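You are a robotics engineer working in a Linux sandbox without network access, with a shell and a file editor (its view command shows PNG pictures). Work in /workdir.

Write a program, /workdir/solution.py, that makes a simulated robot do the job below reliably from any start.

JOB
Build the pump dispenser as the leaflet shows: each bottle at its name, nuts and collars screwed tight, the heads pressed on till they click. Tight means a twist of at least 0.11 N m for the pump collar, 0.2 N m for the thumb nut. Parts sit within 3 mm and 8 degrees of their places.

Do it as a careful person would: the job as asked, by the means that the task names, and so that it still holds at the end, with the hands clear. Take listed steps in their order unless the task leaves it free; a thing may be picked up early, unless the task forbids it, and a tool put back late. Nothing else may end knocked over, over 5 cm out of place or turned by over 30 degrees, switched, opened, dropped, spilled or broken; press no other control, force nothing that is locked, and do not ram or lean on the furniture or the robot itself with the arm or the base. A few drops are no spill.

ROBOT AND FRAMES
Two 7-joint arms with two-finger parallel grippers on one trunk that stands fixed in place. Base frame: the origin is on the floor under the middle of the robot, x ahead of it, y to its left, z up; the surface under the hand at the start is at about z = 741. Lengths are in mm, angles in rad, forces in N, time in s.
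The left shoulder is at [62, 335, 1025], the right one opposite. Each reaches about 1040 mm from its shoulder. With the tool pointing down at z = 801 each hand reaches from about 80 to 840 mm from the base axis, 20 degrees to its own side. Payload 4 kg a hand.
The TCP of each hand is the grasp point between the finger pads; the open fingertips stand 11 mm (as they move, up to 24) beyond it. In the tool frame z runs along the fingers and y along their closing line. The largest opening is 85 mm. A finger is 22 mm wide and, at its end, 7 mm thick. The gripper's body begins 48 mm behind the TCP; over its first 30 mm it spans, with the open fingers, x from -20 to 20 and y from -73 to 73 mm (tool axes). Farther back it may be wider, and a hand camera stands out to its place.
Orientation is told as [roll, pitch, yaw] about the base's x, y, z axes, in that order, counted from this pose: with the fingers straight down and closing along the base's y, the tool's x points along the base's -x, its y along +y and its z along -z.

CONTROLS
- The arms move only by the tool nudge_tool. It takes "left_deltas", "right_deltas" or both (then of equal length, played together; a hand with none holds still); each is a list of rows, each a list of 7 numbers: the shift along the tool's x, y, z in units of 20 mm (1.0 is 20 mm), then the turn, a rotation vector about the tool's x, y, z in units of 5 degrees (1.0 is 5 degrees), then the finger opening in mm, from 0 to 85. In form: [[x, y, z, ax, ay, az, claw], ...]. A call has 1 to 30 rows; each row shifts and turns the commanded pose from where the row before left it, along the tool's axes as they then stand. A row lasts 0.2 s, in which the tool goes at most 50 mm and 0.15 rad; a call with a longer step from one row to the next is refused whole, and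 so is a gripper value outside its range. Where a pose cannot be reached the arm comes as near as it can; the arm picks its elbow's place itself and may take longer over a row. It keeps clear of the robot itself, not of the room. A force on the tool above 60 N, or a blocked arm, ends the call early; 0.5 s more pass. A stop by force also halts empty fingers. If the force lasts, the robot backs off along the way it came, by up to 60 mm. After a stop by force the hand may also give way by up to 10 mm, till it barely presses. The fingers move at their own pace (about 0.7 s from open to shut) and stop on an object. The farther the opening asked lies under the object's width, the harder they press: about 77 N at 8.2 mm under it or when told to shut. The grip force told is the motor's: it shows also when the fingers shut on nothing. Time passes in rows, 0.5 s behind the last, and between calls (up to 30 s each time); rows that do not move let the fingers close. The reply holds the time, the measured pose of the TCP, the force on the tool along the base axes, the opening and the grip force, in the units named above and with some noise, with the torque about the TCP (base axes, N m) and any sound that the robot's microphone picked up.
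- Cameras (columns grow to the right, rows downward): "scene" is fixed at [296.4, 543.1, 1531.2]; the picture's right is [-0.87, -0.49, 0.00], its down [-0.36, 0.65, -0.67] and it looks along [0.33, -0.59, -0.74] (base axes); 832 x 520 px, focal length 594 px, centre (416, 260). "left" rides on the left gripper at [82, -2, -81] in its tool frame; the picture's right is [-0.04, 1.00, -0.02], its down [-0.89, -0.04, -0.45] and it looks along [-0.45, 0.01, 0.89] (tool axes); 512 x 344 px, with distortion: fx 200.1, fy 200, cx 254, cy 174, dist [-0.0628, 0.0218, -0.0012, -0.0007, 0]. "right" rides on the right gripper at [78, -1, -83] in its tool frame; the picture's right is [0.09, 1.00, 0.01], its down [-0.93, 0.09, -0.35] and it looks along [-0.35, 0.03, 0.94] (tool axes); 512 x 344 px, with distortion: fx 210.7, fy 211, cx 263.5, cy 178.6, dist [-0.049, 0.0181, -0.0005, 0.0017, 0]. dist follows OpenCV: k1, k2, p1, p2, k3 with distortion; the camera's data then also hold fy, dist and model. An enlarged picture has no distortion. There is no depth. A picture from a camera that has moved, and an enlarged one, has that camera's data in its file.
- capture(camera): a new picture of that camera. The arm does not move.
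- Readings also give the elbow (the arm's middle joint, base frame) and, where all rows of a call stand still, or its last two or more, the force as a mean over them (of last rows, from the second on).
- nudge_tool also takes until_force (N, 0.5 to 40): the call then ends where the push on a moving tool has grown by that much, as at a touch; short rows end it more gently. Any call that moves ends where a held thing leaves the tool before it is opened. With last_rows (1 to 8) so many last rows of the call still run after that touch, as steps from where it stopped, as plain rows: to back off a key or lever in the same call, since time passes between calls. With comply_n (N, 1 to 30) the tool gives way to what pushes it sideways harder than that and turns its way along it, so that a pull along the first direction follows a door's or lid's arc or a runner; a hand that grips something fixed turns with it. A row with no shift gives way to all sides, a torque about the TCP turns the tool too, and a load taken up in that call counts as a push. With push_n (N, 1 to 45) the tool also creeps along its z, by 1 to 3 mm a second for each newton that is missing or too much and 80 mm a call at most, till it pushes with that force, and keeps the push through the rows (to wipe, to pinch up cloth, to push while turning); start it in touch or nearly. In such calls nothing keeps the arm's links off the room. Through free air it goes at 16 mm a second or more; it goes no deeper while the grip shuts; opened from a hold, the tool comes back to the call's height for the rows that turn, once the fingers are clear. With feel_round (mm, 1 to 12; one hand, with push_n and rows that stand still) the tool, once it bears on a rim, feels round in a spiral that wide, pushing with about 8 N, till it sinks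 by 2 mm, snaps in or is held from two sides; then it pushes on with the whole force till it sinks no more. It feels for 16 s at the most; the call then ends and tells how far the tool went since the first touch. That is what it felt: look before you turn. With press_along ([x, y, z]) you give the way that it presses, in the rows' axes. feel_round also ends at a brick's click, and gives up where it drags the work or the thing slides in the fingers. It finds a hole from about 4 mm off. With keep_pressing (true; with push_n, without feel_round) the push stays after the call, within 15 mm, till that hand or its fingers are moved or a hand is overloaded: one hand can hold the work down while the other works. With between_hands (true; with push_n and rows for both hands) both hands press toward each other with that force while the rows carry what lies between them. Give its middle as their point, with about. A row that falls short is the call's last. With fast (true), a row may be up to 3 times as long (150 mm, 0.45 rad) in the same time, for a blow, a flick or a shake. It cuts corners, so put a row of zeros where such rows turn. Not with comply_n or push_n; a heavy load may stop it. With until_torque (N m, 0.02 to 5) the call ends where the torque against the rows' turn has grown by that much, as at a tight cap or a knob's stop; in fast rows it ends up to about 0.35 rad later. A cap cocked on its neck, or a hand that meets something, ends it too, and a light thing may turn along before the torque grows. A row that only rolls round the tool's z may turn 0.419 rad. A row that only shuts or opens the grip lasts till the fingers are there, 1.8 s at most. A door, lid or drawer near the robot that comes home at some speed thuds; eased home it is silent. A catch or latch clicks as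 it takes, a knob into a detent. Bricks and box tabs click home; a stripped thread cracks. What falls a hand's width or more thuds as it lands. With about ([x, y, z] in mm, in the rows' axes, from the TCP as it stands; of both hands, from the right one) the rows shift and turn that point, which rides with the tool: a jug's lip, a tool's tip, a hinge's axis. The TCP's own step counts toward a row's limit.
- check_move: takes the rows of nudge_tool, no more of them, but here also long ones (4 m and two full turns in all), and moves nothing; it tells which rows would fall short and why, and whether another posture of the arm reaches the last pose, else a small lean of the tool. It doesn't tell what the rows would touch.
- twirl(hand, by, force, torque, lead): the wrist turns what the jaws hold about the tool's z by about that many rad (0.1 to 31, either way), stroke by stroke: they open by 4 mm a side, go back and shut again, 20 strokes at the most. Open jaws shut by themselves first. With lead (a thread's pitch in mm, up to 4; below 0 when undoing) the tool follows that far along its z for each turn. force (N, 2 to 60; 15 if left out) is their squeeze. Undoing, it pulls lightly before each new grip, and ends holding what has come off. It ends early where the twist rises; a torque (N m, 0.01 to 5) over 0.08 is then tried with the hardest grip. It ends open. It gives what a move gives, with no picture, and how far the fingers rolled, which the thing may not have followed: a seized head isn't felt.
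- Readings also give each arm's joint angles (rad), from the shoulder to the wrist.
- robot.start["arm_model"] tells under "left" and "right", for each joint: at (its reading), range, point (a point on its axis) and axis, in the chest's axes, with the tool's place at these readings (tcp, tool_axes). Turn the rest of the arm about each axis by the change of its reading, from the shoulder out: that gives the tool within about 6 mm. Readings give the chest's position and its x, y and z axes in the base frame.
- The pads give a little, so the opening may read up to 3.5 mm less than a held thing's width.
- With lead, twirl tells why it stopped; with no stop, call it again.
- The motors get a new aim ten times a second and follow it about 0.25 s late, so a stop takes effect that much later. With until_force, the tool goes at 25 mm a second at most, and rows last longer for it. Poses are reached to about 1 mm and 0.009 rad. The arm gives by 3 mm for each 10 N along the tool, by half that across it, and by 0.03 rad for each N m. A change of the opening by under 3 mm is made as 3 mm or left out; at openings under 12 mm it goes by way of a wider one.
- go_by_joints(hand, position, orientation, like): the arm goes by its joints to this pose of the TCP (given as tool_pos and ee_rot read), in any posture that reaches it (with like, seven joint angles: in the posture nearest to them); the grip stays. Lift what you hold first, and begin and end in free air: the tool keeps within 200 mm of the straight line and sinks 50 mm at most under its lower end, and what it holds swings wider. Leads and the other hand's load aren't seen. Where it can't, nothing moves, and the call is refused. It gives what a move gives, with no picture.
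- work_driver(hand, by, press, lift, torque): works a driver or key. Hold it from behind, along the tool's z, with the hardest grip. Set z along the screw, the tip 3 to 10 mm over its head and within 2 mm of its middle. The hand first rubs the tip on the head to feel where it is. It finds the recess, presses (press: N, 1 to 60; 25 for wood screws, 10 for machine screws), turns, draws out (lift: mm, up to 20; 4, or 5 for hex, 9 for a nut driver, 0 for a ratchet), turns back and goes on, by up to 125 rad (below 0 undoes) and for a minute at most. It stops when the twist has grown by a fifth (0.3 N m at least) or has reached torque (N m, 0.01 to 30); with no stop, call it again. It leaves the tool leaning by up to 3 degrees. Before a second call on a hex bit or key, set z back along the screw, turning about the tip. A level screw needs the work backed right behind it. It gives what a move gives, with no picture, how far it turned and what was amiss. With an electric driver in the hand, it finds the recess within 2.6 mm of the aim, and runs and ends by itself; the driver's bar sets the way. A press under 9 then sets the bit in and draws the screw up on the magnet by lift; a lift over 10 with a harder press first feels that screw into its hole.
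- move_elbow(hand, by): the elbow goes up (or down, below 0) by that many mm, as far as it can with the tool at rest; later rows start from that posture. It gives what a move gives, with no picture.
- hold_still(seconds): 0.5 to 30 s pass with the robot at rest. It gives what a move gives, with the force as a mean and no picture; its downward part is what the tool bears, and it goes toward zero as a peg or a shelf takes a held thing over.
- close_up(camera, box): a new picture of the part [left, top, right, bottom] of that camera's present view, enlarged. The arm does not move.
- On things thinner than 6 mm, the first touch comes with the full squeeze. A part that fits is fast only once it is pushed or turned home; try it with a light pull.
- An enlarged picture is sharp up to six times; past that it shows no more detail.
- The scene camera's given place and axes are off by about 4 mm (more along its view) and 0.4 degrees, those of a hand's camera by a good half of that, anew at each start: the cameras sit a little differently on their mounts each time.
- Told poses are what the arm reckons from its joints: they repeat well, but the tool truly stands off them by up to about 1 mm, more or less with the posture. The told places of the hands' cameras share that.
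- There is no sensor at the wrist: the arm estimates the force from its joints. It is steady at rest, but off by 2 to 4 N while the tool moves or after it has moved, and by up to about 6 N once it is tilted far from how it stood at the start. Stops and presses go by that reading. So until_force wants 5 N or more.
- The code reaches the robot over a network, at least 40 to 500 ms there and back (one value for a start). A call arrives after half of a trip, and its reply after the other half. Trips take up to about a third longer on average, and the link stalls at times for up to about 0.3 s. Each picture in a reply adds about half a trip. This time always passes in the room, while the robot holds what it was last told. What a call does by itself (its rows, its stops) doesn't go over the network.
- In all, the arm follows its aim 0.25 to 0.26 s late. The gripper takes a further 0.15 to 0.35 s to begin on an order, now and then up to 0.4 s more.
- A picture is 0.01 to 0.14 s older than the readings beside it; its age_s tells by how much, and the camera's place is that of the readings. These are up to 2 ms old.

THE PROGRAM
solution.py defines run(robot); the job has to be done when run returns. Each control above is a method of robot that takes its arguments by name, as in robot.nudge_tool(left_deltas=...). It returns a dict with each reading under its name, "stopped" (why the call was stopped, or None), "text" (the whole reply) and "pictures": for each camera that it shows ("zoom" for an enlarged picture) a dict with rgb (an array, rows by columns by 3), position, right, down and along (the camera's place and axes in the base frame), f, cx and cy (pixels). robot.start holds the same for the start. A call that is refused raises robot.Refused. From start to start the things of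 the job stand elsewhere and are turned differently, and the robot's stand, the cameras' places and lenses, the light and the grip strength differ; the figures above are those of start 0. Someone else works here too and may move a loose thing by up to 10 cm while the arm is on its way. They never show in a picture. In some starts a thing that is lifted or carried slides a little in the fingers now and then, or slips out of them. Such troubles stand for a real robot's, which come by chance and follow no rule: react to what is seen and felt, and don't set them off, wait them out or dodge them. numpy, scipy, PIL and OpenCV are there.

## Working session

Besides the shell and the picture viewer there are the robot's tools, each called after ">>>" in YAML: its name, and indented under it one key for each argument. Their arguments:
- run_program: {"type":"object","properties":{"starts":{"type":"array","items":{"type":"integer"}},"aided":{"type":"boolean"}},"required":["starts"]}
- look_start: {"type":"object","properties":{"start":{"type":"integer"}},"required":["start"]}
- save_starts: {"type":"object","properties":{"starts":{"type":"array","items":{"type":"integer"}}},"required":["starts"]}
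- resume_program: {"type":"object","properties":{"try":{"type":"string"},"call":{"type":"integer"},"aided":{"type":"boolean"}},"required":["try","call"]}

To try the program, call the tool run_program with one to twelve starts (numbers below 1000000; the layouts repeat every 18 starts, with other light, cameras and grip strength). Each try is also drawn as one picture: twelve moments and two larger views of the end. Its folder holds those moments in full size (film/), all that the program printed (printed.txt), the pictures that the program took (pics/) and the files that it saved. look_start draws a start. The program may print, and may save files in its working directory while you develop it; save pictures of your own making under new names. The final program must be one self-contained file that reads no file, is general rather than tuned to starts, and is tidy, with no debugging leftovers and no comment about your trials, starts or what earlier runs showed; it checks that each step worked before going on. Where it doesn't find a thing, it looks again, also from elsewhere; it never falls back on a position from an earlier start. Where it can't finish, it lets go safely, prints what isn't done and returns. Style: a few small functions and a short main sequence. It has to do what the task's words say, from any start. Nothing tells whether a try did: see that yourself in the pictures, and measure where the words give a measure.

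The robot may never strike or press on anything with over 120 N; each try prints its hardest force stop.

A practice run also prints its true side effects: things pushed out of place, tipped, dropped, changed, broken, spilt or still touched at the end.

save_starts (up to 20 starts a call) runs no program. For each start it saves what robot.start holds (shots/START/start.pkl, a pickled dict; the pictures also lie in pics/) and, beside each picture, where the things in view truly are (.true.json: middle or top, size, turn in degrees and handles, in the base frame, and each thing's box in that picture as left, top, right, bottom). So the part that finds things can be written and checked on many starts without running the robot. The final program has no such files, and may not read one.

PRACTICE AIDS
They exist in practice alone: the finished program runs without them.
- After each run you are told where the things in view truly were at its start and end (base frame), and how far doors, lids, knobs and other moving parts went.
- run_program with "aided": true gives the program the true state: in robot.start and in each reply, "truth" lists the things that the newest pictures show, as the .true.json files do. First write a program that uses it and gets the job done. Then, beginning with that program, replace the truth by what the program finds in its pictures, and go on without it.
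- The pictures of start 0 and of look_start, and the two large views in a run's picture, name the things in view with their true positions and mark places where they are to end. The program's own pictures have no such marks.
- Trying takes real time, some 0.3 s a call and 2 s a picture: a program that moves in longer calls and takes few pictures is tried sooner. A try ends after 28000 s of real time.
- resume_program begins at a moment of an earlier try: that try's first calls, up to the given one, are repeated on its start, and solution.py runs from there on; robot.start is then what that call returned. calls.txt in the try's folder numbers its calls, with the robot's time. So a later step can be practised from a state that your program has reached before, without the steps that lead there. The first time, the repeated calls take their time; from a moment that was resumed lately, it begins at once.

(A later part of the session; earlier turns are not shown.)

```bash
cd /workdir && cat src/a_geometry.py src/b_shapes.py
```

```text
"""Builds the pump dispenser: bottles, locking bar, thumb nuts, pumps, collars and heads.

Poses are 4 x 4 matrices in the base frame, lengths are in mm and angles in rad.
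"""
import copy
import itertools
from collections import namedtuple
from functools import lru_cache

import cv2
import numpy as np
from scipy.optimize import least_squares
from scipy.spatial.transform import Rotation


class Trouble(Exception):
    """A step did not work out; it may be tried again."""


# ---------------------------------------------------------------- poses

def frame(at=(0, 0, 0), turn=(0, 0, 0)):
    pose = np.eye(4)
    pose[:3, :3], pose[:3, 3] = Rotation.from_rotvec(turn).as_matrix(), at
    return pose


def upright(at, yaw=0.0):
    return frame(at, (0, 0, yaw))


def hand_pose(at, yaw, tilt=0.0):
    """Fingers down, the camera on the side `yaw`, the fingertips swung that way by `tilt`."""
    return upright(at, yaw) @ frame(turn=(0, -tilt, 0)) @ frame(turn=(np.pi, 0, 0))


def shifted(pose, by):
    return frame(by) @ pose


def raised(pose, by):
    return shifted(pose, (0, 0, by))


def apply(pose, points):
    return np.asarray(points, float) @ pose[:3, :3].T + pose[:3, 3]


def turn_of(pose):
    return Rotation.from_matrix(pose[:3, :3]).as_rotvec()


def heading(vector):
    return np.arctan2(vector[1], vector[0])


def wrapped(angle):
    return (angle + np.pi) % (2 * np.pi) - np.pi


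def length(vectors):
    return np.linalg.norm(vectors, axis=-1)


def unit(vectors):
    return vectors / (length(vectors)[..., None] + 1e-12)


inverse = np.linalg.inv


# ---------------------------------------------------------------- shapes

Prism = namedtuple("Prism", "x y half_x half_y corner low high")
# solids take up room; rims are level outlines, the plainest first; rods show contours
Shape = namedtuple("Shape", "solids rims rods")
Rod = namedtuple("Rod", "radius start end")


def disc(radius, low, high=None, x=0):
    return Prism(x, 0, radius, radius, radius, low, low if high is None else high)


def block(half_x, half_y, low, high=None, x=0, y=0, corner=0):
    return Prism(x, y, half_x, half_y, corner, low, low if high is None else high)


def post(radius, low, high, x=0, y=0):
    return Rod(radius, (x, y, low), (x, y, high))


POCKETS, POSTS = (-60, 0, 60), (-116, 116)
TAGS = [block(18.1, 5, 14, x=x, y=-34.2) for x in POCKETS]
COLUMNS = [(*piece, x) for x in POSTS for piece in ((6.5, 14, 108.5), (3, 108.5, 128.3))]
CRADLE = [block(5.2, 27, 0, 13, x=x) for x in (-84.5, 84.5)] + [block(79, 8, 0, 4.2)]
SHAPES = {
    "stand": Shape([block(135, 42.5, 0, 13), block(88.6, 24.6, 13, 28)] + [disc(*column) for column in COLUMNS],
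                   TAGS + [block(135, 42.5, 13, corner=1)]
                   + [block(*size, x=x) for x in POCKETS for size in ((28.6, 24.6, 30), (23.6, 19.6, 28))]
                   + [disc(radius, z, x=x) for x in POSTS for radius, z in ((6.5, 108.5), (2, 129.3))],
                   [post(*column) for column in COLUMNS]),
    "bottle": Shape([block(23, 19, 0, 93, corner=2.5), disc(11.7, 93, 119.2)],
                    [disc(8.7, 119.2), disc(11.7, 119.5)] + [block(22.7, 18.7, z, corner=2.5) for z in (93, 1)],
                    [post(2.5, 2, 91, x, y) for x in (-20.5, 20.5) for y in (-16.5, 16.5)] + [post(11.8, 95, 119)]),
    "bar": Shape([block(132, 19, 0, 8)],
                 [block(132, 19, z) for z in (8, 0)] + [disc(13, 8, x=x) for x in POCKETS]
                 + [disc(3.7, 8, x=x) for x in POSTS], []),
    "nut": Shape([disc(13.5, 4, 13.7), disc(7.8, 0, 4)],
                 [disc(13.1, 14), disc(3.75, 14), disc(13.4, 4), disc(7.8, 0), disc(4.2, 0)],
                 [post(13.5, 4, 13.5), post(7.8, 0, 4)]),
    "pump": Shape([disc(2.3, 0, 69), disc(8, 69, 96), disc(11.5, 96, 98.4), disc(6, 98, 118), disc(3.5, 118, 124.2)],
                  [disc(11.5, 98.4), disc(6, 118), disc(3.3, 124.4), disc(2.3, 0)],
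                  [post(6, 99, 117.5), post(3.5, 118.5, 124), post(8, 69, 96), post(2.3, 0, 63)]),
    "collar": Shape([disc(16.5, 0, 20.6)], [disc(16.45, 20.6), disc(7.25, 21), disc(16.5, 0), disc(13, 0)],
                    [post(16.5, 0, 20)]),
    "head": Shape([disc(11.4, 0, 14), disc(9.5, 14, 16), block(0.2, 12.5, 6, 13, y=-23)],
                  [disc(9.5, 16), disc(11.4, 14), disc(11.4, 8.7), disc(11.4, 0), disc(4.5, 0)],
                  [Rod(2.4, (0, -11.5, 11.5), (0, -30, 11.5)), Rod(2.4, (0, -30, 11.5), (0, -34.5, 7.5)),
                   post(11.4, 0, 14)]),
    "cradle": Shape(CRADLE, [piece._replace(low=piece.high) for piece in CRADLE], []),
    "rack": Shape([block(80, 19.5, 100, 109), block(80, 32, 0, 6)] + [block(5, 19.5, 6, 100, x=x) for x in (-75, 75)],
                  [], []),
    "leaflet": Shape([block(200, 150, -200, 0, y=150)], [], []),
    "twirl": Shape([disc(35, 0, 45), disc(76, 45, 100), disc(112, 95, 500)], [], []),
}
SHAPES["pump top"] = SHAPES["pump"]._replace(rims=SHAPES["pump"].rims[:3], rods=SHAPES["pump"].rods[:2])
SHAPES["head top"] = SHAPES["head"]._replace(rims=SHAPES["head"].rims[:2], rods=SHAPES["head"].rods[:2])


@lru_cache(maxsize=None)
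def outline(prism, spacing):
    """Points along a prism's lower outline, and the outward normals there."""
    points, normals = [], []
    core = np.array([prism.half_x, prism.half_y, 0]) - [prism.corner, prism.corner, 0]
    for quarter in range(4):
        out, along = np.round(upright((0, 0, 0), quarter * np.pi / 2)[:3, :2].T)
        count = int(np.ceil(abs(core @ along) / spacing))
        for t in (np.arange(count) * 2 + 1) / max(count, 1) - 1:
            points.append(core * (out + t * along))
            normals.append(out)
        count = int(np.ceil(np.sqrt(prism.corner) * 5 / spacing))
        for angle in (np.arange(count) + 0.5) / max(count, 1) * np.pi / 2:
            points.append(core * (out + along))
            normals.append(out * np.cos(angle) + along * np.sin(angle))
    normals = np.array(normals)
    return points + normals * prism.corner + [prism.x, prism.y, prism.low], normals


def contour(rod, eye, side):
    """Points along one side of a rod as it is seen from `eye`, and the rod's direction at each."""
    axis, sight = np.subtract(rod.end, rod.start), eye - rod.start
    count, way = int(length(axis) / 2.5) + 1, unit(axis)
    across = np.cross(way, sight)
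    near = min(rod.radius / (length(across) + 1e-9), 1)
    offset = rod.radius * (near * np.cross(unit(across), way) + side * np.sqrt(1 - near ** 2) * unit(across))
    count *= near < 1
    return rod.start + offset + np.outer((np.arange(count) + 0.5) / count, axis), np.tile(way, (count, 1))


@lru_cache(maxsize=None)
def skin(kind):
    """Points all round a shape."""
    return np.vstack([outline(solid, 3.0)[0] + (0, 0, z) for solid in SHAPES[kind].solids
                      for z in np.linspace(0, solid.high - solid.low, int(solid.high - solid.low) // 12 + 2)])


def distance_to(prisms, points):
    """Signed distance from points to the nearest of some prisms."""
    nearest = np.full(points.shape[:-1], np.inf)
    for p in prisms:
        x = abs(points[..., 0] - p.x) - p.half_x + p.corner
        y = abs(points[..., 1] - p.y) - p.half_y + p.corner
        z = abs(points[..., 2] - (p.low + p.high) / 2) - (p.high - p.low) / 2
        across = np.where((x > 0) & (y > 0), np.hypot(x, y), np.maximum(x, y)) - p.corner
        nearest = np.minimum(nearest, np.where((across > 0) & (z > 0), np.hypot(across, z), np.maximum(across, z)))
    return nearest


class Thing(namedtuple("Thing", "kind pose scale")):
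    """A shape at a pose. All parts of one kit share their scale."""

    @property
    def at(self):
        return self.pose[:3, 3]

    @property
    def yaw(self):
        return heading(self.pose[:, 0])

    @property
    def middle(self):
        return self.point((0, 0, skin(self.kind)[:, 2].max() / 2))

    @property
    def face(self):
        return self.point((0, 0, SHAPES[self.kind].rims[0].low)) if self.stands else self.middle

    @property
    def span(self):
        return np.ptp(self.point(skin(self.kind))[:, :2], axis=0).max()

    @property
    def lean(self):
        return np.arccos(np.clip(self.pose[2, 2], -1, 1))

    @property
    def stands(self):
        return self.lean < 0.5

    def posed(self, pose):
        return self._replace(pose=pose)

    def turned(self, yaw):
        return self.posed(upright(self.middle, yaw) @ shifted(self.pose, -self.middle))

    def point(self, local):
        return apply(self.pose, np.multiply(local, self.scale))

    def distance(self, points):
        local = (points - self.at) @ self.pose[:3, :3] / self.scale
        return distance_to(SHAPES[self.kind].solids, local) * self.scale

    def gap(self, points, limit=30.0):
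        """For each row of points the distance of the nearest, or `limit` if that is less."""
        local = (points - self.at) @ self.pose[:3, :3] / self.scale
        near = ((local > skin(self.kind).min(0) - limit) & (local < skin(self.kind).max(0) + limit)).all(-1)
        gaps = np.full(near.shape, float(limit))
        gaps[near] = distance_to(SHAPES[self.kind].solids, local[near]) * self.scale
        return gaps.min(-1, initial=limit)

    def edges(self, eye, others=()):
        """Points on the edges that can be seen from `eye` and the edges' directions, in the shape's frame."""
        shape, eye_here = SHAPES[self.kind], apply(inverse(self.pose), eye) / self.scale
        lines = [(points, np.cross((0, 0, 1), normals)) for rim in shape.rims for points, normals in [outline(rim, 2.0)]]
        lines += [contour(rod, eye_here, side) for rod in shape.rods for side in (1, -1)]
        points, ways = map(np.vstack, zip(*lines))
        spots = self.point(points)
        sight = spots[:, None] + unit(eye - spots)[:, None] * (np.arange(1, 24)[:, None] ** 1.6 * 0.8)
        seen = self.distance(sight).min(1) > -0.3
        for other in others:
            seen &= other.gap(sight[:, 1:], 1) > 0.5
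        return points[seen], ways[seen]


def fingertip(opening):
    """How far the fingertips stand beyond the TCP."""
    return np.sqrt(57.15 ** 2 - (opening / 2 - 6) ** 2) - 33


def hand_boxes(opening):
    """The hand as boxes in the tool frame, by two opposite corners. Its camera sees the first five."""
    tip, gap = fingertip(opening), opening / 2
    finger = [((-11, gap, tip - 42), (11, gap + 8, tip)), ((-15, gap - 2, tip - 72), (15, gap + 30, tip - 40))]
    body = [((-20, -73, -100), (20, 73, -48)), ((-42, -44, -340), (42, 44, -92)), ((-58, -21, -120), (-30, 21, -78)),
            ((64, -24, -118), (108, 24, -74)), ((40, -46, -170), (76, 46, -135))]
    return np.array(finger + [np.multiply(box, (1, -1, 1)) for box in finger] + body)


SHAPES["hand"] = Shape([block(*abs(b - a)[:2] / 2, a[2], b[2], *(a + b)[:2] / 2) for a, b in hand_boxes(0)], [], [])


@lru_cache(maxsize=None)
def hand_points(opening):
    """Points all round the hand in the tool frame, with a margin that grows away from the fingertips."""
    points = []
    for box in hand_boxes(opening):
        spacing, margin = (np.interp(box[1, 2], (-90, -20, 0), values) for values in ((18, 11, 5), (6, 1, 0)))
        low, high = box.min(0) - margin, box.max(0) + margin
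        grid = np.array(list(itertools.product(*(np.linspace(a, b, int((b - a) / spacing) + 2)
                                                 for a, b in zip(low, high)))))
        points.append(grid[((grid == low) | (grid == high)).any(1)])
    return np.vstack(points)


# ---------------------------------------------------------------- the kit

# places, seat: where the part ends on the stand; stroke: how far above that it rests before it is screwed or
# pressed; entry: how far above that it is free; width: where the fingers hold it; floor, ceiling: how far they may
# reach from its top and from its bottom; turns: the yaws, in degrees, that it may end with; base: the part that it
# goes onto; rests: lean and spin, in degrees, of the ways in which it can lie on the table
Part = namedtuple("Part", "places seat stroke entry width floor ceiling turns base rests")
ANY = tuple(range(0, 360, 15))
PARTS = {
    "bottle": Part(POCKETS, 14, 0, 16, 23.6, 98, 132, (0, 180), None, ((0, 0), (90, 0), (90, 90))),
    "bar": Part((0,), 108.5, 0, 25.5, 38, 0.5, 7.5, (0, 180), None, ((0, 0),)),
    "nut": Part(POSTS, 116.5, 6.3, 6.5, 27, 2, 12.5, ANY, None, ((0, 0), (90, 0), (180, 0))),
    "pump": Part(POCKETS, 37, 0, 97, 12, 101.5, 132, ANY, "bottle", ((84.7, 0),)),
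    "collar": Part(POCKETS, 117.5, 10.2, 34.3, 33, 6, 18, ANY, "pump", ((0, 0), (90, 0), (180, 0))),
    "head": Part(POCKETS, 152.6, 6.6, 3, 22.8, 2, 14.5, (0,), "collar", ((0, 0), (87, 15), (87, 165), (180, 0))),
}
STEPS = [(f"{kind} {number}", kind, place) for kind, part in PARTS.items() for number, place in enumerate(part.places, 1)]
PITCHES = {"nut": 1.0, "collar": 3.0}
TIGHT = 0.35  # N m; more than both threads need, since single readings scatter by 0.1 N m


def width_of(thing):
    return round(PARTS[thing.kind].width * thing.scale)


def grip_on(thing, side, tilt, shallow=0.0):
    """The tool's pose in the frame of a part that it holds."""
    part, corner = PARTS[thing.kind], 11 * abs(np.sin(tilt))
    height = part.floor * thing.scale + corner if np.cos(tilt) > -0.1 else part.ceiling * thing.scale - corner
    tip = apply(upright((0, 0, 0), side), (6 * np.sin(tilt), 0, height))
    return hand_pose(tip, side, tilt) @ frame((0, 0, -fingertip(width_of(thing)) - shallow))


@lru_cache(maxsize=None)
def all_grips(kind, scale):
    """The grips on a part in which nothing else of it is in the fingers' way, and how shallow they are."""
    thing = Thing(kind, np.eye(4), scale)
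    ways = np.array(list(itertools.product(np.radians(ANY), np.radians(np.arange(-180, 180, 7.5)), (0, 2, 4))))
    grips = np.array([grip_on(thing, *way) for way in ways])
    x, y, z = ((thing.point(skin(kind)) - grips[:, None, :3, 3]) @ grips[:, :3, :3]).T
    free = ~((abs(x) < 12.5) & (abs(y) > width_of(thing) / 2 + 0.5) & (z < fingertip(width_of(thing)))).any(0)
    return grips[free], ways[free, 2]


def at_rest(thing, rest, spot, yaw=0.0):
    """The thing as it lies with a lean and a spin, its middle over a spot and its top towards `yaw`."""
    lean, spin = np.radians(rest)
    thing = thing.posed(upright((0, 0, 0), yaw) @ frame(turn=(0, lean, 0)) @ upright((0, 0, 0), spin))
    return thing.posed(shifted(thing.pose, spot - np.r_[thing.middle[:2], thing.point(skin(thing.kind))[:, 2].min()]))
```

```bash
cd /workdir && cat src/f_arm.py src/g_plan.py
```

```text
# ---------------------------------------------------------------- the arms

UPPER_ARM, FOREARM, WRIST, REACH = 420.8, 314.3, 309.5, 729


def glide(start, goal, step, winding=0):
    """The poses, one for each row, on the straight way to a goal, with `winding` more turns about the tool's z."""
    change = inverse(start) @ goal
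    swing = np.cross((0, 0, 1), change[:3, 2])
    swing = unit(swing) * np.arctan2(length(swing), change[2, 2])
    twist = turn_of(frame(turn=-swing) @ change)[2] + 2 * np.pi * winding
    rows = int(np.ceil(max(1, length(change[:3, 3]) / step, np.hypot(length(swing), twist) / 0.14)))
    return [start @ frame(change[:3, 3] * t, swing * t) @ frame(turn=(0, 0, twist * t))
            for t in np.arange(1, rows + 1) / rows]


class Arm:
    """One arm with its gripper and camera. `load` is the thing that it holds, posed in the tool frame."""

    def __init__(self, robot, side):
        self.robot, self.side, self.sign = robot, side, 1 if side == "left" else -1
        self.shoulder = np.array([60, 330 * self.sign, 1025])
        self.home = hand_pose((400, 480 * self.sign, 1030), 0)
        self.claw, self.load, self.clicked, self.mount_error, self.surveys = 85, None, False, np.eye(4), 0
        self.read(robot.start)
        self.lens = robot.start["pictures"][side]
        self.mount = inverse(self.pose) @ View(self.lens, self).told

    def read(self, reply):
        self.pose = frame(reply[self.side + "_tool_pos"],
                          Rotation.from_euler("xyz", reply[self.side + "_ee_rot"]).as_rotvec()) @ np.diag([-1, 1, -1, 1])
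        self.width, self.push = reply[self.side + "_gripper_width"], reply[self.side + "_force"][2]
        self.clicked = "snap" in reply["text"] or self.clicked
        self.twist, self.roll = reply[self.side + "_moment"][2], self.sign * reply[self.side + "_joint angles"][6]
        return reply

    @property
    def held(self):
        return self.load.posed(self.pose @ self.load.pose)

    @property
    def grips(self):
        return self.load is not None and -4.5 < self.width - width_of(self.load) < 3

    def posture(self, poses):
        """For tool poses, with the elbow up: the wrist's distance from the shoulder, its bend and its roll."""
        wrist = poses[..., :3, 3] - WRIST * poses[..., :3, 2] - self.shoulder
        reach, way = length(wrist), unit(wrist)
        angle = np.arccos(np.clip((FOREARM ** 2 + reach ** 2 - UPPER_ARM ** 2) / (2 * FOREARM * reach), -1, 1))[..., None]
        forearm = way * np.cos(angle) - unit((0, 0, 1) - way * way[..., 2:]) * np.sin(angle)
        x, y, z = np.einsum("...i,...ij->j...", forearm, poses[..., :3, :3])
        return reach, np.arccos(np.clip(z, -1, 1)), -np.arctan2(y, x)

    def strain(self, poses):
        """How awkward tool poses are: 0 if easy, infinite if out of reach."""
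        reach, bend, roll = self.posture(poses)
        strain = (np.maximum(reach - 690, 0) / 40) ** 2 + (roll / 2.5) ** 2 + (np.maximum(0.6 - bend, 0) / 0.3) ** 2
        return np.where((reach > REACH) | (reach < 280) | (bend > 1.97), np.inf, strain)

    def within_reach(self, pose):
        """The pose, drawn in on its level as far as is needed to reach it."""
        inward = unit((self.shoulder - pose[:3, 3]) * (1, 1, 0))
        tries = np.repeat([pose], 50, 0)
        tries[:, :3, 3] += np.outer(np.arange(50) * 5, inward)
        return tries[np.isfinite(self.strain(tries)).argmax()]

    def winding(self, goal):
        """The whole turns to add on the way to a goal so that the wrist keeps off its stops."""
        rolls = np.unwrap(self.posture(np.array([self.pose] + glide(self.pose, goal, 40)))[2])
        roll = self.roll + rolls[-1] - rolls[0]
        return -int(np.sign(roll)) if abs(roll) > max(np.pi, abs(self.roll) + 0.2) else 0

    def play(self, poses, wait=0, **stops):
        """Goes through the poses and rests for `wait` rows. Gives the last reply."""
        steps = [inverse(a) @ b for a, b in zip([self.pose] + poses, poses)] + [np.eye(4)] * wait
        rows = [np.r_[step[:3, 3] / 20, np.degrees(turn_of(step)) / 5, self.claw].tolist() for step in steps]
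        for first in range(0, len(rows), 30):
            reply = self.read(self.robot.nudge_tool(**{self.side + "_deltas": rows[first:first + 30]}, **stops))
            if self.load and not self.grips:
                raise Trouble(f"the {self.load.kind} is no longer held")
            if reply["stopped"]:
                if not stops:
                    raise Trouble(reply["stopped"])
                break
        return reply

    def move(self, goal, step=20, wait=0, **stops):
        return self.play(glide(self.pose, goal, step, self.winding(goal)), wait, **stops)

    def nudge(self, down=0.0, turn=0.0):
        """Shifts and turns the arm's aim, also where the tool cannot follow."""
        return self.move(raised(self.pose, -down) @ frame(turn=(0, 0, turn)), 4, wait=1)

    def settle(self, goal):
        """Takes up what the joints' friction has left of the way to a goal."""
        for _ in range(2):
            if length(goal[:3, 3] - self.pose[:3, 3]) > 0.5 or length(turn_of(inverse(goal) @ self.pose)) > 0.006:
                self.move(goal, 10, wait=2)

    def feel_to(self, goal, force=6):
        """Goes gently towards a goal. Tells whether it touched something."""
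        self.clicked = False
        return bool(self.move(goal, 4, until_force=force)["stopped"])

    def feel_round(self):
        """Feels round on a rim for the hole, and goes down into it."""
        self.play([], wait=2, push_n=10, feel_round=4, press_along=(-self.pose[2, :3]).tolist())

    def bear_down(self, force):
        """Presses harder step by step, up to a force or a click."""
        for _ in range(10):
            if self.push < force and not self.clicked:
                self.nudge(down=4)

    def ease_off(self):
        for _ in range(15):
            if self.push > 8:
                self.nudge(down=-max(self.push / 4, 3))

    def open(self, opening):
        self.claw, self.load = opening, None
        self.play([], wait=1)

    def shut(self):
        self.claw = 0
        self.play([], wait=1)

    def twirl(self, **how):
        reply = self.read(self.robot.twirl(hand=self.side, **how))
        self.claw = min(self.width, 85)
        return reply

    def look(self, spot=None, field=None, at_load=False):
        """The whole view of the camera, or an enlarged one that is `field` mm high round a spot."""
        if spot is None:
            picture = self.robot.capture(camera=self.side)["pictures"][self.side]
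        else:
            picture = self.robot.close_up(camera=self.side, box=self.box_round(spot, field))["pictures"]["zoom"]
        view = View(picture, self)
        for low, high in hand_boxes(min(self.width, 85))[:5]:
            margin = np.sign(high - low) * 2.5
            view.hide(apply(self.pose, list(itertools.product(*zip(low - margin * (1, 0.4, 1), high + margin)))))
        if self.load and not at_load:
            view.hide_thing(self.held)
        return view

    def box_round(self, spot, field):
        local = apply(inverse(self.pose @ self.mount), spot)
        flat, size = local[:2] / local[2], np.array(np.shape(self.lens["rgb"])[1::-1])
        flat *= 1 + self.lens["dist"][0] * (flat @ flat) + self.lens["dist"][1] * (flat @ flat) ** 2
        half = size / 2 * np.clip(field * self.lens["f"] / local[2] / size[1], 1 / 6, 0.8)
        middle = np.clip(flat * self.lens["f"] + (self.lens["cx"], self.lens["cy"]), half, size - half)
        return [int(value) for value in np.r_[middle - half, middle + half]]


# ---------------------------------------------------------------- planning

SPARE = 16  # how much wider than a part the fingers open
Plan = namedtuple("Plan", "arm grip goal")


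class Bench:
    """What is known of the room: the arms, the table, the things by name, and the seats of the fitted ones."""

    def __init__(self, robot):
        self.robot, self.arms = robot, [Arm(robot, side) for side in ("left", "right")]
        self.things, self.seats, self.missing, self.failed = {}, {}, set(), []
        self.table, self.scale, self.bar_rest, self.in_hand = 760.0, 1.0, None, None

    def others(self, *names):
        return [thing for name, thing in self.things.items() if name not in (*names, *self.missing, self.in_hand)]

    @property
    def anchor(self):
        """The name of what shows best where the stand is."""
        return "bar 1" if "bar 1" in self.seats else "stand"

    def seat(self, kind, place, above=0.0):
        return self.things["stand"].pose @ frame(np.multiply((place, 0, PARTS[kind].seat + above), self.scale))

    def goals(self, kind, place):
        return [self.seat(kind, place, PARTS[kind].stroke) @ upright((0, 0, 0), yaw)
                for yaw in np.radians(PARTS[kind].turns)]

    def found(self, name, thing):
        self.things[name] = thing
        self.missing.discard(name)

    def fitted(self, name, thing):
        self.things[name], self.seats[name] = thing, inverse(self.things["stand"].pose) @ thing.pose

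    def move_stand(self, pose):
        pose = upright((*pose[:2, 3], self.table), heading(pose[:, 0]))
        for name, seat in [("stand", np.eye(4)), *self.seats.items()]:
            self.things[name] = self.things[name].posed(pose @ seat)

    def gaps(self, poses, points, others, floor=0.0):
        """For each tool pose, how far the points that ride with the tool keep from the things and the table."""
        points = points @ np.transpose(poses, (0, 2, 1))[:, :3, :3] + np.array(poses)[:, None, :3, 3]
        return np.min([points[..., 2].min(1) - self.table - floor] + [thing.gap(points) for thing in others], 0)


def cheapest(options, costs, extra):
    """The option whose cost and extra cost are least together, or None."""
    best, least = None, np.inf
    for number in np.argsort(costs):
        if costs[number] >= least - 0.2:
            break
        cost = costs[number] + extra(options[number])
        if cost < least:
            best, least = options[number], cost
    return best


def crowding(bench, pose, opening, others):
    """How tight it is for the hand to come down to a pose: 0 with room to spare, infinite if it would touch."""
    gap = bench.gaps([raised(pose, z) for z in (0, 15, 40)], hand_points(opening), others).min()
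    repeats = sum(length(apply(inverse(pose) @ tried, (40, 0, 0)) - (40, 0, 0)) < 25 for tried in bench.failed)
    return (max(7 - gap, 0) / 4) ** 2 + 1.5 * repeats if gap > 0.4 else np.inf


def easiest(bench, choices, opening, others):
    """Of some pairs of an arm and a pose, the best to work in."""
    choice = cheapest(choices, [arm.strain(pose) for arm, pose in choices],
                      lambda choice: crowding(bench, choice[1], opening, others))
    if choice is None:
        raise Trouble("no hand can get there")
    return choice


def direct_plan(bench, thing, goals, others):
    """The best arm, grip and goal to take a thing to one of the goals in one go, or None."""
    (grips, shallow), opening = all_grips(thing.kind, thing.scale), width_of(thing) + SPARE
    poses = np.array([thing.pose, *goals])[:, None] @ grips
    tilts = np.arccos(np.clip(-poses[..., 2, 2], -1, 1))
    lowest = np.einsum("...i,bci->...bci", poses[..., 2, :3], hand_boxes(opening)).min(-2).sum(-1).min(-1)
    awkward = (tilts / 0.6) ** 2 + (np.maximum(tilts - 0.9, 0) / 0.12) ** 2
    awkward[(lowest + poses[..., 2, 3] < bench.table) | (tilts > 1.2)] = np.inf
    lifted = raised(poses, PARTS[thing.kind].entry + 15)
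    strains = np.array([(arm.strain(poses) + arm.strain(lifted) + awkward) / 2 for arm in bench.arms])
    costs = strains[:, :1] + strains[:, 1:] + shallow / 2
    options = np.argwhere(np.isfinite(costs))
    tight = lru_cache(None)(lambda where, grip: crowding(bench, poses[where, grip], opening, others))

    def extra(option):
        at_start = tight(0, option[2])
        return at_start if np.isinf(at_start) else at_start + tight(option[1] + 1, option[2])

    best = cheapest(options, costs[tuple(options.T)], extra)
    return None if best is None else Plan(bench.arms[best[0]], grips[best[2]], goals[best[1]])


def free_spot(bench, others):
    """A clear spot on the table, within easy reach of both arms."""
    spots = np.mgrid[420:620:10, -260:260:10, 0:1].reshape(3, -1).T + (0, 0, bench.table)
    room = np.min([thing.gap(spots[:, None] + (0, 0, 5), 90) for thing in others], 0)
    room = np.minimum(room, length(spots - bench.bar_rest) - 80)
    return spots[(room - 0.2 * length(spots[:, :2] - (520, 0))).argmax()]


def plan_for(bench, name, goals):
    """How to take a thing to one of the goals or, if no grip allows that, to a better rest on the table first."""
    thing, others = bench.things[name], bench.others(name)
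    plan = (thing.stands or thing.kind == "pump") and direct_plan(bench, thing, goals, others)
    if plan:
        return plan, True
    spot = free_spot(bench, others)
    for rest, spread in itertools.product(PARTS[thing.kind].rests, (1, 3)):
        handy = np.pi if rest[0] else heading(goals[0][:, 0])
        stops = [at_rest(thing, rest, spot, handy + 0.5 * step).pose for step in range(-spread, spread + 1)]
        plan = direct_plan(bench, thing, stops, others)
        if plan:
            return plan, False
    return None, False


def carried_points(arm):
    points = hand_points(round(min(max(arm.width, arm.claw), 85)))
    return np.vstack([points, arm.load.point(skin(arm.load.kind))]) if arm.load else points


def route(bench, arm, goal):
    """A short way to the goal on which the hand and its load keep well clear of everything."""
    points, others, winding = carried_points(arm), bench.others(), arm.winding(goal)
    ends = np.array([arm.pose, goal])
    end_gaps = bench.gaps(ends, points, others, 12)

    def corner(pose, rise, back):
        return arm.within_reach(shifted(pose, (-back, 0, ends[:, 2, 3].max() + rise - pose[2, 3])))

    def way(corners, step):
        legs = zip([arm.pose] + corners, corners + [goal], [0, winding, 0] if corners else [winding])
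        return [pose for start, end, turns in legs for pose in glide(start, end, step, turns) + [end]]

    def risk(corners):
        poses = np.array(way(corners, 12))
        wanted = np.minimum((end_gaps + 0.15 * length(poses[:, None, :3, 3] - ends[:, :3, 3])).min(1) - 1, 22)
        gaps = bench.gaps(poses, points, others, 12)
        return (np.maximum(wanted - gaps, 0) ** 2).sum() / 200 if gaps.min() > min(3, end_gaps.min() - 1) else np.inf

    options = [[]] + [[corner(arm.pose, rise, first), corner(goal, rise, second)]
                      for rise in (0, 25, 50, 85, 120, 160, 210) for first in (0, 90) for second in (0, 90)]
    lengths = [length(np.diff([pose[:3, 3] for pose in [arm.pose, *corners, goal]], axis=0)).sum() for corners in options]
    corners = cheapest(options, np.divide(lengths, 300), risk)
    if corners is None:
        raise Trouble("there is no clear way for the hand")
    return way(corners, 35)


def go(bench, arm, goal, wait=0):
    """Takes a hand to a pose. The other one gets out of the way first, unless it steadies the stand."""
    for other in bench.arms:
        if other is not arm and "hand" not in bench.things and length((other.pose - other.home)[:3, 3]) > 20:
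            other.play(route(bench, other, other.home))
    arm.play(route(bench, arm, goal), wait)


def stepped_back(pose, by=32):
    """The pose, shifted on its level so that the camera sees what was under the fingers."""
    return shifted(pose, -by * unit(pose[:3, 0] * (1, 1, 0)))


def lookout(bench, arm, pose, rise):
    """A clear pose at least `rise` above the given one, from which the camera looks past the fingers at that."""
    poses = [arm.within_reach(stepped_back(raised(pose, rise + more))) for more in range(0, 160, 10)]
    return poses[np.minimum(bench.gaps(poses, carried_points(arm), bench.others()), 10).argmax()]


def screwing_poses(thing):
    return np.array([upright(thing.at) @ grip_on(thing, side, 0, 2) for side in np.radians(ANY)])


def steadying_pose(bench, arm, work):
    """Shut fingertips on the stand's corner on the arm's side, leaning away from a hand that turns above `work`."""
    corner, tip = bench.things["stand"].point((-124 * arm.sign, -27, 14)), fingertip(0)
    poses = [hand_pose(corner, yaw, tilt) @ frame(turn=(0, 0, spin))
             for yaw in np.radians(ANY) for tilt in (0.6, 0.75, 0.9, 1.05) for spin in np.radians(ANY[::2])]
    poses = np.array([shifted(pose, corner - tips[tips[:, 2] < tips[:, 2].min() + 1].mean(0)) for pose in poses
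                      for tips in [apply(pose, list(itertools.product((-11, 11), (-7, 7), [tip])))]])
    wrists = arm.sign * (poses[:, 1, 3] - WRIST * poses[:, 1, 2] - work.at[1])
    room = Thing("twirl", upright(work.at), 1.0).gap(np.array([apply(pose, hand_points(0)[::4]) for pose in poses]), 70)

    def tightness(pose):
        gap = bench.gaps([raised(pose, 12) @ frame((0, 0, -back)) for back in (0, 30, 60)], hand_points(0),
                         bench.others(), 14).min()
        gap = min(gap, bench.gaps([pose], hand_points(0), bench.others("stand"))[0])
        return (max(11 - gap, 0) / 4) ** 2 if gap > 2 else np.inf

    pose = cheapest(poses, arm.strain(poses) + ((70 - room) / 20) ** 2 + np.maximum(250 - wrists, 0) / 80, tightness)
    if pose is None:
        raise Trouble("there is no room to steady the stand")
    return pose


def overreach(bench, poses):
    """For poses of the stand, by how much its threads lie beyond an upright hand's reach. Each arm has its end."""
    wrists = [(x * bench.scale, 0, z * bench.scale + WRIST) for places, z in ((POSTS, 175), (POCKETS, 192)) for x in places]
    left, right = (length(np.array([apply(pose, wrists) for pose in poses]) - arm.shoulder) for arm in bench.arms)
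    return np.c_[left[:, (0, 2)], right[:, (1, 4)], np.minimum(left, right)].max(1) - REACH


def better_stand_pose(bench):
    """The least move that brings the stand within reach without pushing other things."""
    stand, loose = bench.things["stand"], bench.others("stand", "leaflet", *bench.seats)
    moves = np.array(list(itertools.product(range(-160, 1, 4), range(-48, 49, 8), range(-24, 25, 3))))
    poses = [upright(stand.at + (x, y, 0), stand.yaw + np.radians(yaw)) for x, y, yaw in moves]
    costs = length(moves * (1, 1, 1.5)) / 10 + np.where(overreach(bench, poses) > -10, np.inf, 0)
    points = np.vstack([thing.point(skin(thing.kind)) for thing in loose] + [(0, 0, 0)])

    def pushing(pose):
        return max(12 - min(stand.posed(step).gap(points) for step in glide(stand.pose, pose, 15)), 0) / 3

    pose = cheapest(poses, costs, pushing)
    if pose is None:
        raise Trouble("the stand is too far away")
    return pose
```

```bash
cd /workdir && cat src/c_views.py src/d_fit.py src/e_find.py
```

```text
# ---------------------------------------------------------------- pictures

class View:
    """A picture without distortion, with the camera's pose and what the hand hides in it."""

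    def __init__(self, picture, arm):
        self.told, self.arm = np.eye(4), arm
        self.told[:3] = np.transpose([picture[k] for k in ("right", "down", "along", "position")])
        self.pose = self.told @ arm.mount_error
        self.f, self.middle = picture["f"], np.array([picture["cx"], picture["cy"]]) - 0.5
        self.rgb = np.asarray(picture["rgb"], np.uint8)
        self.open, self.telling = np.ones((2, *self.rgb.shape[:2]), np.uint8)
        if "dist" in picture:
            self.straighten(picture["fy"], np.asarray(picture["dist"], float))
        self.tone = cv2.GaussianBlur(np.sqrt(self.rgb.astype(np.float32) + 4), (0, 0), 0.7)

    def straighten(self, fy, dist):
        cx, cy = self.middle
        lens, plain = ([[self.f, 0, cx], [0, f, cy], [0, 0, 1]] for f in (fy, self.f))
        maps = cv2.initUndistortRectifyMap(np.array(lens), dist, None, np.array(plain),
                                           self.open.shape[::-1], cv2.CV_32FC1)
        self.rgb = cv2.remap(self.rgb, *maps, cv2.INTER_CUBIC, borderMode=cv2.BORDER_REPLICATE)
        self.open = cv2.remap(self.open, *maps, cv2.INTER_NEAREST)

    @property
    def eye(self):
        return self.pose[:3, 3]

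    def project(self, points):
        local = (points - self.eye) @ self.pose[:3, :3]
        return self.middle + self.f * local[..., :2] / np.maximum(local[..., 2:], 1e-3)

    def hide(self, points):
        hull = cv2.convexHull(np.clip(self.project(points), -9e3, 9e3).astype(np.int32))
        cv2.fillConvexPoly(self.open, hull, 0)
        cv2.polylines(self.open, [hull], True, 0, 5)

    def hide_thing(self, thing):
        for solid in SHAPES[thing.kind].solids:
            foot = outline(solid, 3.0)[0]
            self.hide(thing.point(np.vstack([foot, foot + (0, 0, solid.high - solid.low)])))

    def without(self, things):
        """A copy of the view in which the edges of known things do not count as signs of others."""
        view = copy.copy(self)
        view.open, view.telling = self.open.copy(), self.telling.copy()
        for thing in things:
            if not SHAPES[thing.kind].rims:
                view.hide_thing(thing)
                continue
            spots = thing.point(shown_edges(self, thing, ())[0])
            for pixel, far in zip(np.round(self.project(spots)).astype(int).tolist(), length(spots - self.eye)):
                cv2.circle(view.telling, pixel, int(1 + 1.8 * self.f / far), 0, -1)
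        return view

    def shows(self, pixels):
        return sample(self.open, pixels, cv2.INTER_NEAREST, cv2.BORDER_CONSTANT) > 0

    def tells(self, pixels):
        return self.shows(pixels) & (sample(self.telling, pixels, cv2.INTER_NEAREST) > 0)


def sample(image, pixels, how=cv2.INTER_LINEAR, border=cv2.BORDER_REPLICATE):
    grid = np.clip(pixels, -9e3, 9e3).astype(np.float32).reshape(len(pixels), -1, 2)
    return cv2.remap(image, grid, None, how, borderMode=border).reshape(pixels.shape[:-1] + image.shape[2:])


def features(view):
    """Rays, in the camera's frame, to the marked spots of a picture, and what these look like."""
    sift = cv2.SIFT_create(1500, contrastThreshold=0.008, enable_precise_upscale=True)
    spots, looks = sift.detectAndCompute(cv2.cvtColor(view.rgb, cv2.COLOR_RGB2GRAY),
                                         cv2.erode(view.open, np.ones((9, 9))))
    flat = (np.array([spot.pt for spot in spots]) - view.middle) / view.f
    return unit(np.c_[flat, np.ones(len(flat))]), looks


def shared_spots(views):
    """For each spot seen twice: the numbers of the two views, and the two rays."""
    found = [features(view) for view in views]
    numbers, rays = [], []
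    for i, j in itertools.combinations(range(len(views)), 2):
        if length(views[i].eye - views[j].eye) > 30:
            for best, second in cv2.BFMatcher().knnMatch(found[i][1], found[j][1], k=2):
                if best.distance < 0.8 * second.distance:
                    numbers.append((i, j))
                    rays.append((found[i][0][best.queryIdx], found[j][0][best.trainIdx]))
    return np.array(numbers), np.array(rays)


def crossings(cameras, numbers, rays):
    """Where each pair of rays meets, and by what angle the two miss each other."""
    a, b = np.einsum("nkij,nkj->kni", cameras[numbers][..., :3, :3], rays)
    eyes = cameras[numbers][..., :3, 3]
    base, across = eyes[:, 1] - eyes[:, 0], np.cross(a, b)
    miss = (across * base).sum(1) / np.hypot(length(np.cross(a, base)), length(np.cross(b, base)))
    far = (np.cross(base, b) * across).sum(1) / (across ** 2).sum(1)
    return eyes[:, 0] + far[:, None] * a, miss


def calibrate(views):
    """The error of a hand camera's told pose, and the points in the room that its views share."""
    told = np.array([view.told for view in views])
    numbers, rays = shared_spots(views)
    points, miss = crossings(told, numbers, rays)
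    good = (abs(miss) < 0.03) & (abs(points[:, 2] - 830) < 170)
    numbers, rays = numbers[good], rays[good]

    def misfit(x):
        miss = crossings(told @ frame(x[:3], x[3:] / 500), numbers, rays)[1]
        return np.r_[miss / 0.0012, x / 10]

    x = least_squares(misfit, np.zeros(6), loss="soft_l1").x
    x = least_squares(misfit, x, loss="cauchy").x
    error = frame(x[:3], x[3:] / 500)
    points, miss = crossings(told @ error, numbers, rays)
    return error, points[abs(miss) < 0.002]


# ---------------------------------------------------------------- fitting shapes to edges

def edge_normals(view, thing, points, ways):
    """Pixels of edge points, the edges' normals in the picture, and the size of a pixel there."""
    spots = thing.point(points)
    pixels = view.project(spots)
    along = unit(view.project(thing.point(points + 0.1 * ways)) - pixels)
    return pixels, along[:, ::-1] * (1, -1), abs((spots - view.eye) @ view.pose[:3, 2]) / view.f


def match_edges(view, thing, points, ways, reach):
    """The edge points that have an edge of the picture within `reach` mm: points, pixels, normals, tolerances."""
    pixels, normals, grain = edge_normals(view, thing, points, ways)
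    span = min(max(reach / np.median(grain), 1.5), 40)
    steps = np.arange(-span - 1, span + 1.1, 0.5)
    line = pixels[:, None] + steps[:, None] * normals[:, None]
    slopes = [sample(view.tone, line + 0.75 * way[:, None]) - sample(view.tone, line - 0.75 * way[:, None])
              for way in (normals, normals[:, ::-1] * (1, -1))]
    across, along = length(slopes[0]), length(slopes[1])
    before, here, after = across[:, :-2], across[:, 1:-1], across[:, 2:]
    peak = (here > before) & (here >= after) & (here > 0.25) & (here > 2 * along[:, 1:-1])
    merit = (peak & view.tells(line[:, 1:-1])) * here / (here + 1) * np.exp(-1.5 * (steps[1:-1] / span) ** 2)
    rows = np.flatnonzero(merit.max(1) > 0)
    best = merit[rows].argmax(1)
    a, b, c = before[rows, best], here[rows, best], after[rows, best]
    found = pixels[rows] + normals[rows] * (steps[best + 1] + 0.25 * (a - c) / (a - 2 * b + c))[:, None]
    return points[rows], found, normals[rows], np.hypot(0.3, reach / 6 / grain[rows])


def edge_misfit(view, thing, matches):
    points, found, normals, tolerance = matches
    return ((view.project(thing.point(points)) - found) * normals).sum(1) / tolerance


def improve(misfit, x, trust):
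    """A few robust Gauss-Newton steps on unknowns that are expected to be about 1 in size."""
    miss = misfit(x)
    slope = np.transpose([(misfit(x + step) - miss) / 0.01 for step in np.eye(len(x)) * 0.01])
    change = np.zeros(len(x))
    for _ in range(4):
        weighted = slope.T * trust / (1 + (miss + slope @ change) ** 2 / 2)
        change = -np.linalg.solve(weighted @ slope + np.eye(len(x)), weighted @ miss + x)
    return x + change


def shown_edges(view, thing, others):
    points, ways = thing.edges(view.eye, others)
    shown = view.shows(view.project(thing.point(points))) if len(points) else []
    return points[shown], ways[shown]


def fit(thing, views, freedom, reach=3.0, others=(), axes=None):
    """Moves a thing onto the edges in the views. Gives it and the share of its edges that were found.

    `freedom` tells how far it may be off: in mm along and in degrees about the `axes`, and in percent of its size.
    """
    axes = upright(thing.middle) if axes is None else axes
    freedom = np.diag(freedom)[:, np.flatnonzero(freedom)]

    def varied(x):
        shift, turn, growth = np.split(freedom @ x, (3, 6))
        pose = axes @ frame(shift, np.radians(turn)) @ inverse(axes) @ thing.pose
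        return Thing(thing.kind, pose, thing.scale * (1 + growth[0] / 100))

    def misfit(x):
        moved = varied(x)
        return np.concatenate([edge_misfit(view, moved, match) for view, match in matches])

    x = np.zeros(freedom.shape[1])
    for reaches in np.geomspace(reach, 0.7, 6).reshape(2, 3):
        edges = [(view, *shown_edges(view, varied(x), others)) for view in views]
        edges = [edge for edge in edges if len(edge[1]) > 12]
        for reach in reaches:
            matches = [(view, match_edges(view, varied(x), points, ways, reach)) for view, points, ways in edges]
            if sum(len(match[0]) for _, match in matches) < 10:
                return thing, 0.0
            x = improve(misfit, x, 0.2)
    return varied(x), (abs(misfit(x)) < 2.5).sum() / sum(len(edge[1]) for edge in edges)


# ---------------------------------------------------------------- finding things

GRAIN = 2.0
AREA = np.mgrid[300:1000:GRAIN, -640:640:GRAIN, 0:1][:, :, :, 0].transpose(1, 2, 0)
LOOSE, FIXED = (4, 4, 4, 4, 4, 6, 0), (0.1, 0.1, 0, 0, 0, 0, 0)
ROUND = ("nut", "pump", "collar")


def seen_from_above(view, z):
    """The picture laid on the level z, how good a view it gives of each spot, and where its edges count."""
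    spots = AREA + (0, 0, z)
    pixels = view.project(spots)
    shown = cv2.erode(view.shows(pixels).astype(np.uint8), np.ones((5, 5)))
    weight = shown * np.maximum(unit(view.eye - spots)[..., 2], 0) ** 4
    return sample(view.tone, pixels), weight.astype(np.float32), view.tells(pixels)


def table_height(views):
    """The level on which the grain of the table agrees best between the views."""
    def agreement(z):
        grains = []
        for view in views:
            tone, weight, _ = seen_from_above(view, z)
            grain = tone[..., 1] - cv2.blur(tone[..., 1], (9, 9))
            grains.append(grain * weight * (cv2.blur(abs(grain), (11, 11)) < 0.15))
        return (np.sum(grains, 0) ** 2).sum() / np.square(grains).sum()

    rough = max(np.arange(717, 766, 6), key=agreement)
    return float(max(rough + np.arange(-3, 4, 1.5), key=agreement))


def edge_field(tone):
    """The direction of edges as a doubled angle, of length 1 where they are clear."""
    x, y = (cv2.Sobel(tone, cv2.CV_32F, *order, scale=1 / 8) for order in ((1, 0), (0, 1)))
    xx, yy, xy = (x * x).sum(2), (y * y).sum(2), (x * y).sum(2)
    return np.dstack([xx - yy, 2 * xy]) / (xx + yy + 0.15)[..., None]


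def doubled(normals):
    return np.stack([normals[:, 0] ** 2 - normals[:, 1] ** 2, 2 * normals[:, 0] * normals[:, 1]], 1)


def sightings(samples, views):
    """Yields the samples, which lie at one spot, shifted to where the views suggest; the likeliest first."""
    first = samples[0]
    points, ways = first.edges(first.middle + (0, 0, 1000))
    heights = first.point(points)[:, 2]
    level = heights[0] if first.lean < 0.1 else np.sort(heights)[len(heights) // 2]
    points, ways = points[abs(heights - level) < 6], ways[abs(heights - level) < 6]
    layers = [seen_from_above(view, level) for view in views]
    field = sum(edge_field(tone) * (weight * tells)[..., None] for tone, weight, tells in layers)
    field /= sum(weight for _, weight, _ in layers)[..., None] + 0.05
    best, which = np.full(field.shape[:2], -1.0), np.zeros(field.shape[:2], int)
    for number, thing in enumerate(samples):
        cells = np.round((thing.point(points) - thing.middle)[:, :2] / GRAIN).astype(int)
        normals = unit((ways @ thing.pose[:2, :3].T) * (1, -1))
        half = abs(cells).max(0)
        stencil = np.zeros((*(2 * half + 1), 2), np.float32)
        np.add.at(stencil, tuple((cells + half).T), doubled(normals) / len(cells))
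        score = sum(cv2.filter2D(field[..., i], -1, stencil[..., i], borderType=cv2.BORDER_CONSTANT) for i in (0, 1))
        which[score > best] = number
        best = np.maximum(best, score)
    while best.max() > 0.05:
        cell = np.unravel_index(best.argmax(), best.shape)
        thing = samples[which[cell]]
        yield thing.posed(shifted(thing.pose, AREA[cell] - thing.middle * (1, 1, 0)))
        cv2.circle(best, (int(cell[1]), int(cell[0])), int(16 / GRAIN), -1, -1)


def facing(views, thing, others=(), count=5):
    """The views that show a thing best."""
    spot = thing.face[None]
    views = [view for view in views if view.shows(view.project(spot))[0]
             and all(other.gap(np.linspace(spot[0], view.eye, 40)[1:]) > 0 for other in others)]
    return sorted(views, key=lambda view: length((view.eye - spot[0]) * (2, 2, 1)) / view.f)[:count]


def best_guess(guesses, shifts, views, others=()):
    """Of the guesses, each with all the shifts, the one that lies best on the views' edges."""
    scores = np.zeros((len(guesses), len(shifts)))
    counts = np.full((len(guesses), 1), 10.0)
    for view in views:
        blur = max(0.3, 0.5 * float(view.f / length(view.eye - guesses[0].at)))
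        field = edge_field(cv2.GaussianBlur(view.tone, (0, 0), blur) * max(1, blur)) * view.telling[..., None]
        for number, guess in enumerate(guesses):
            points, ways = shown_edges(view, guess, others)
            if len(points):
                normals = edge_normals(view, guess, points, ways)[1]
                found = sample(field, view.project(guess.point(points) + shifts[:, None]))
                scores[number] += (found * doubled(normals)).sum((1, 2))
                counts[number] += len(points)
    number, shift = np.unravel_index((scores / counts).argmax(), scores.shape)
    return guesses[number].posed(shifted(guesses[number].pose, shifts[shift]))


def recognise(guess, views, spread, swing, others=(), level=False):
    """The thing within `spread` mm and `swing` degrees of the guess, and the share of its edges that were found."""
    sights = np.vstack([guess.at] + [np.linspace(guess.at, view.eye, 30) for view in views])
    others = [other for other in others if other.gap(sights, 200) < guess.span / 2 + 40]
    leans = abs(guess.pose[2, 2]) < 0.999
    turns, may_slope = leans or guess.kind not in ROUND, (leans or guess.span > 80) and not level
    step = 200 / guess.span
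    yaws = np.radians(step * np.arange(-int(swing / step), swing / step)) if turns else [0]
    shifts = np.mgrid[-spread:spread + 1:2, -spread:spread + 1:2, 0:1].reshape(3, -1).T
    thing = best_guess([guess.turned(yaw) for yaw in yaws], shifts, views, others)
    return fit(thing, views, LOOSE if may_slope else (4, 4, 0, 0, 0, 6 * turns, 0), 2.5, others)


def with_lean(guess, views, others):
    """The thing near a guess, tipped a little if it fits clearly better that way, and the share of its edges.

    Those of its edges that could as well be the others' count half.
    """
    views = facing(views, guess, others)
    pivot, shifts = frame(guess.face), np.mgrid[-6:7:2, -6:7:2, -6:10:3].reshape(3, -1).T
    guesses = [guess.posed(pivot @ frame(turn=0.17 * unit(np.array([x, y, 0]))) @ inverse(pivot) @ guess.pose)
               for x in (-1, 0, 1) for y in (-1, 0, 1)]
    straight = recognise(guess, views, 2, 12, others)
    tipped = best_of(recognise(best_guess([guess], shifts, views), views, 2, 12, others) for guess in guesses)
    thing, share = tipped if tipped[1] > straight[1] + 0.08 else straight
    return thing, (share + fit(thing, [view.without(others) for view in views], FIXED, 0.7, others)[1]) / 2


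def overlap(one, other):
    """Whether the middle of one thing lies in, over or under the other."""
    plumb = np.outer(np.arange(-100, 100, 3), (0, 0, 1))
    return min(other.gap(one.middle + plumb), one.gap(other.middle + plumb)) < 2


def find(sample, views, count, others, possible=None, level=False):
    """Up to `count` likely things that lie as the sample does, clear of the others or else where it is `possible`."""
    on_end, step = abs(sample.pose[2, 2]) > 0.9, 400 / sample.span
    full = {"head": 360, "stand": 360, "bar": 180, "cradle": 180}.get(sample.kind.split()[0], 1) if on_end else 360
    possible = possible or (lambda guess: not any(overlap(guess, other) for other in others))
    guesses = sightings([sample.turned(yaw) for yaw in np.radians(np.arange(0, full, step))], views)
    guesses = (guess for guess in itertools.islice(guesses, count ** 2) if possible(guess) and facing(views, guess, others)[1:])
    return [recognise(guess, facing(views, guess, others), 2 if on_end else 14, 180 if sample.span < 80 else 4, others, level)
            for guess in itertools.islice(guesses, count)]


def best_of(pairs):
    return max(pairs, key=lambda pair: pair[1], default=(None, 0.0))


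def find_stand(views):
    """The stand, whose foot and size also give the table's height and the kit's scale."""
    level = table_height(views)
    guess = next(sightings([Thing("stand", upright((0, 0, level), yaw), scale) for scale in np.arange(0.9, 1.11, 0.025)
                            for yaw in np.radians(np.arange(-160, -19, 2))], views))
    return fit(guess, facing(views, guess, count=10), (4, 4, 3, 0, 0, 3, 3), 4)


def find_leaflet(points):
    """The leaflet is the plane that holds most of the marked points above the table."""
    corners = points[np.random.default_rng(0).permuted(np.tile(np.arange(len(points)), (300, 1)), axis=1)[:, :3]]
    normals = unit(np.cross(corners[:, 1] - corners[:, 0], corners[:, 2] - corners[:, 0]) + 1e-6)
    on_plane = abs(((points - corners[:, :1]) * normals[:, None]).sum(2)) < 3
    points = points[on_plane[on_plane.sum(1).argmax()]]
    normal = np.linalg.svd(points - points.mean(0), full_matrices=False)[2][2]
    normal *= np.sign(normal[2])
    pose = upright(points.mean(0), heading(normal) + np.pi / 2) @ frame(turn=(np.arccos(normal[2]), 0, 0))
    low, high = np.percentile(apply(inverse(pose), points), (0.5, 99.5), axis=0)
    return Thing("leaflet", pose @ frame(((low[0] + high[0]) / 2, low[1] - 20, 0)), (high[0] - low[0] + 70) / 400)


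def colour(views, spots):
    """The usual tone of some spots in the views."""
    tones = [sample(view.tone, pixels)[view.shows(pixels)] for view in views for pixels in [view.project(spots)]]
    return np.median(np.vstack(tones), 0)
```

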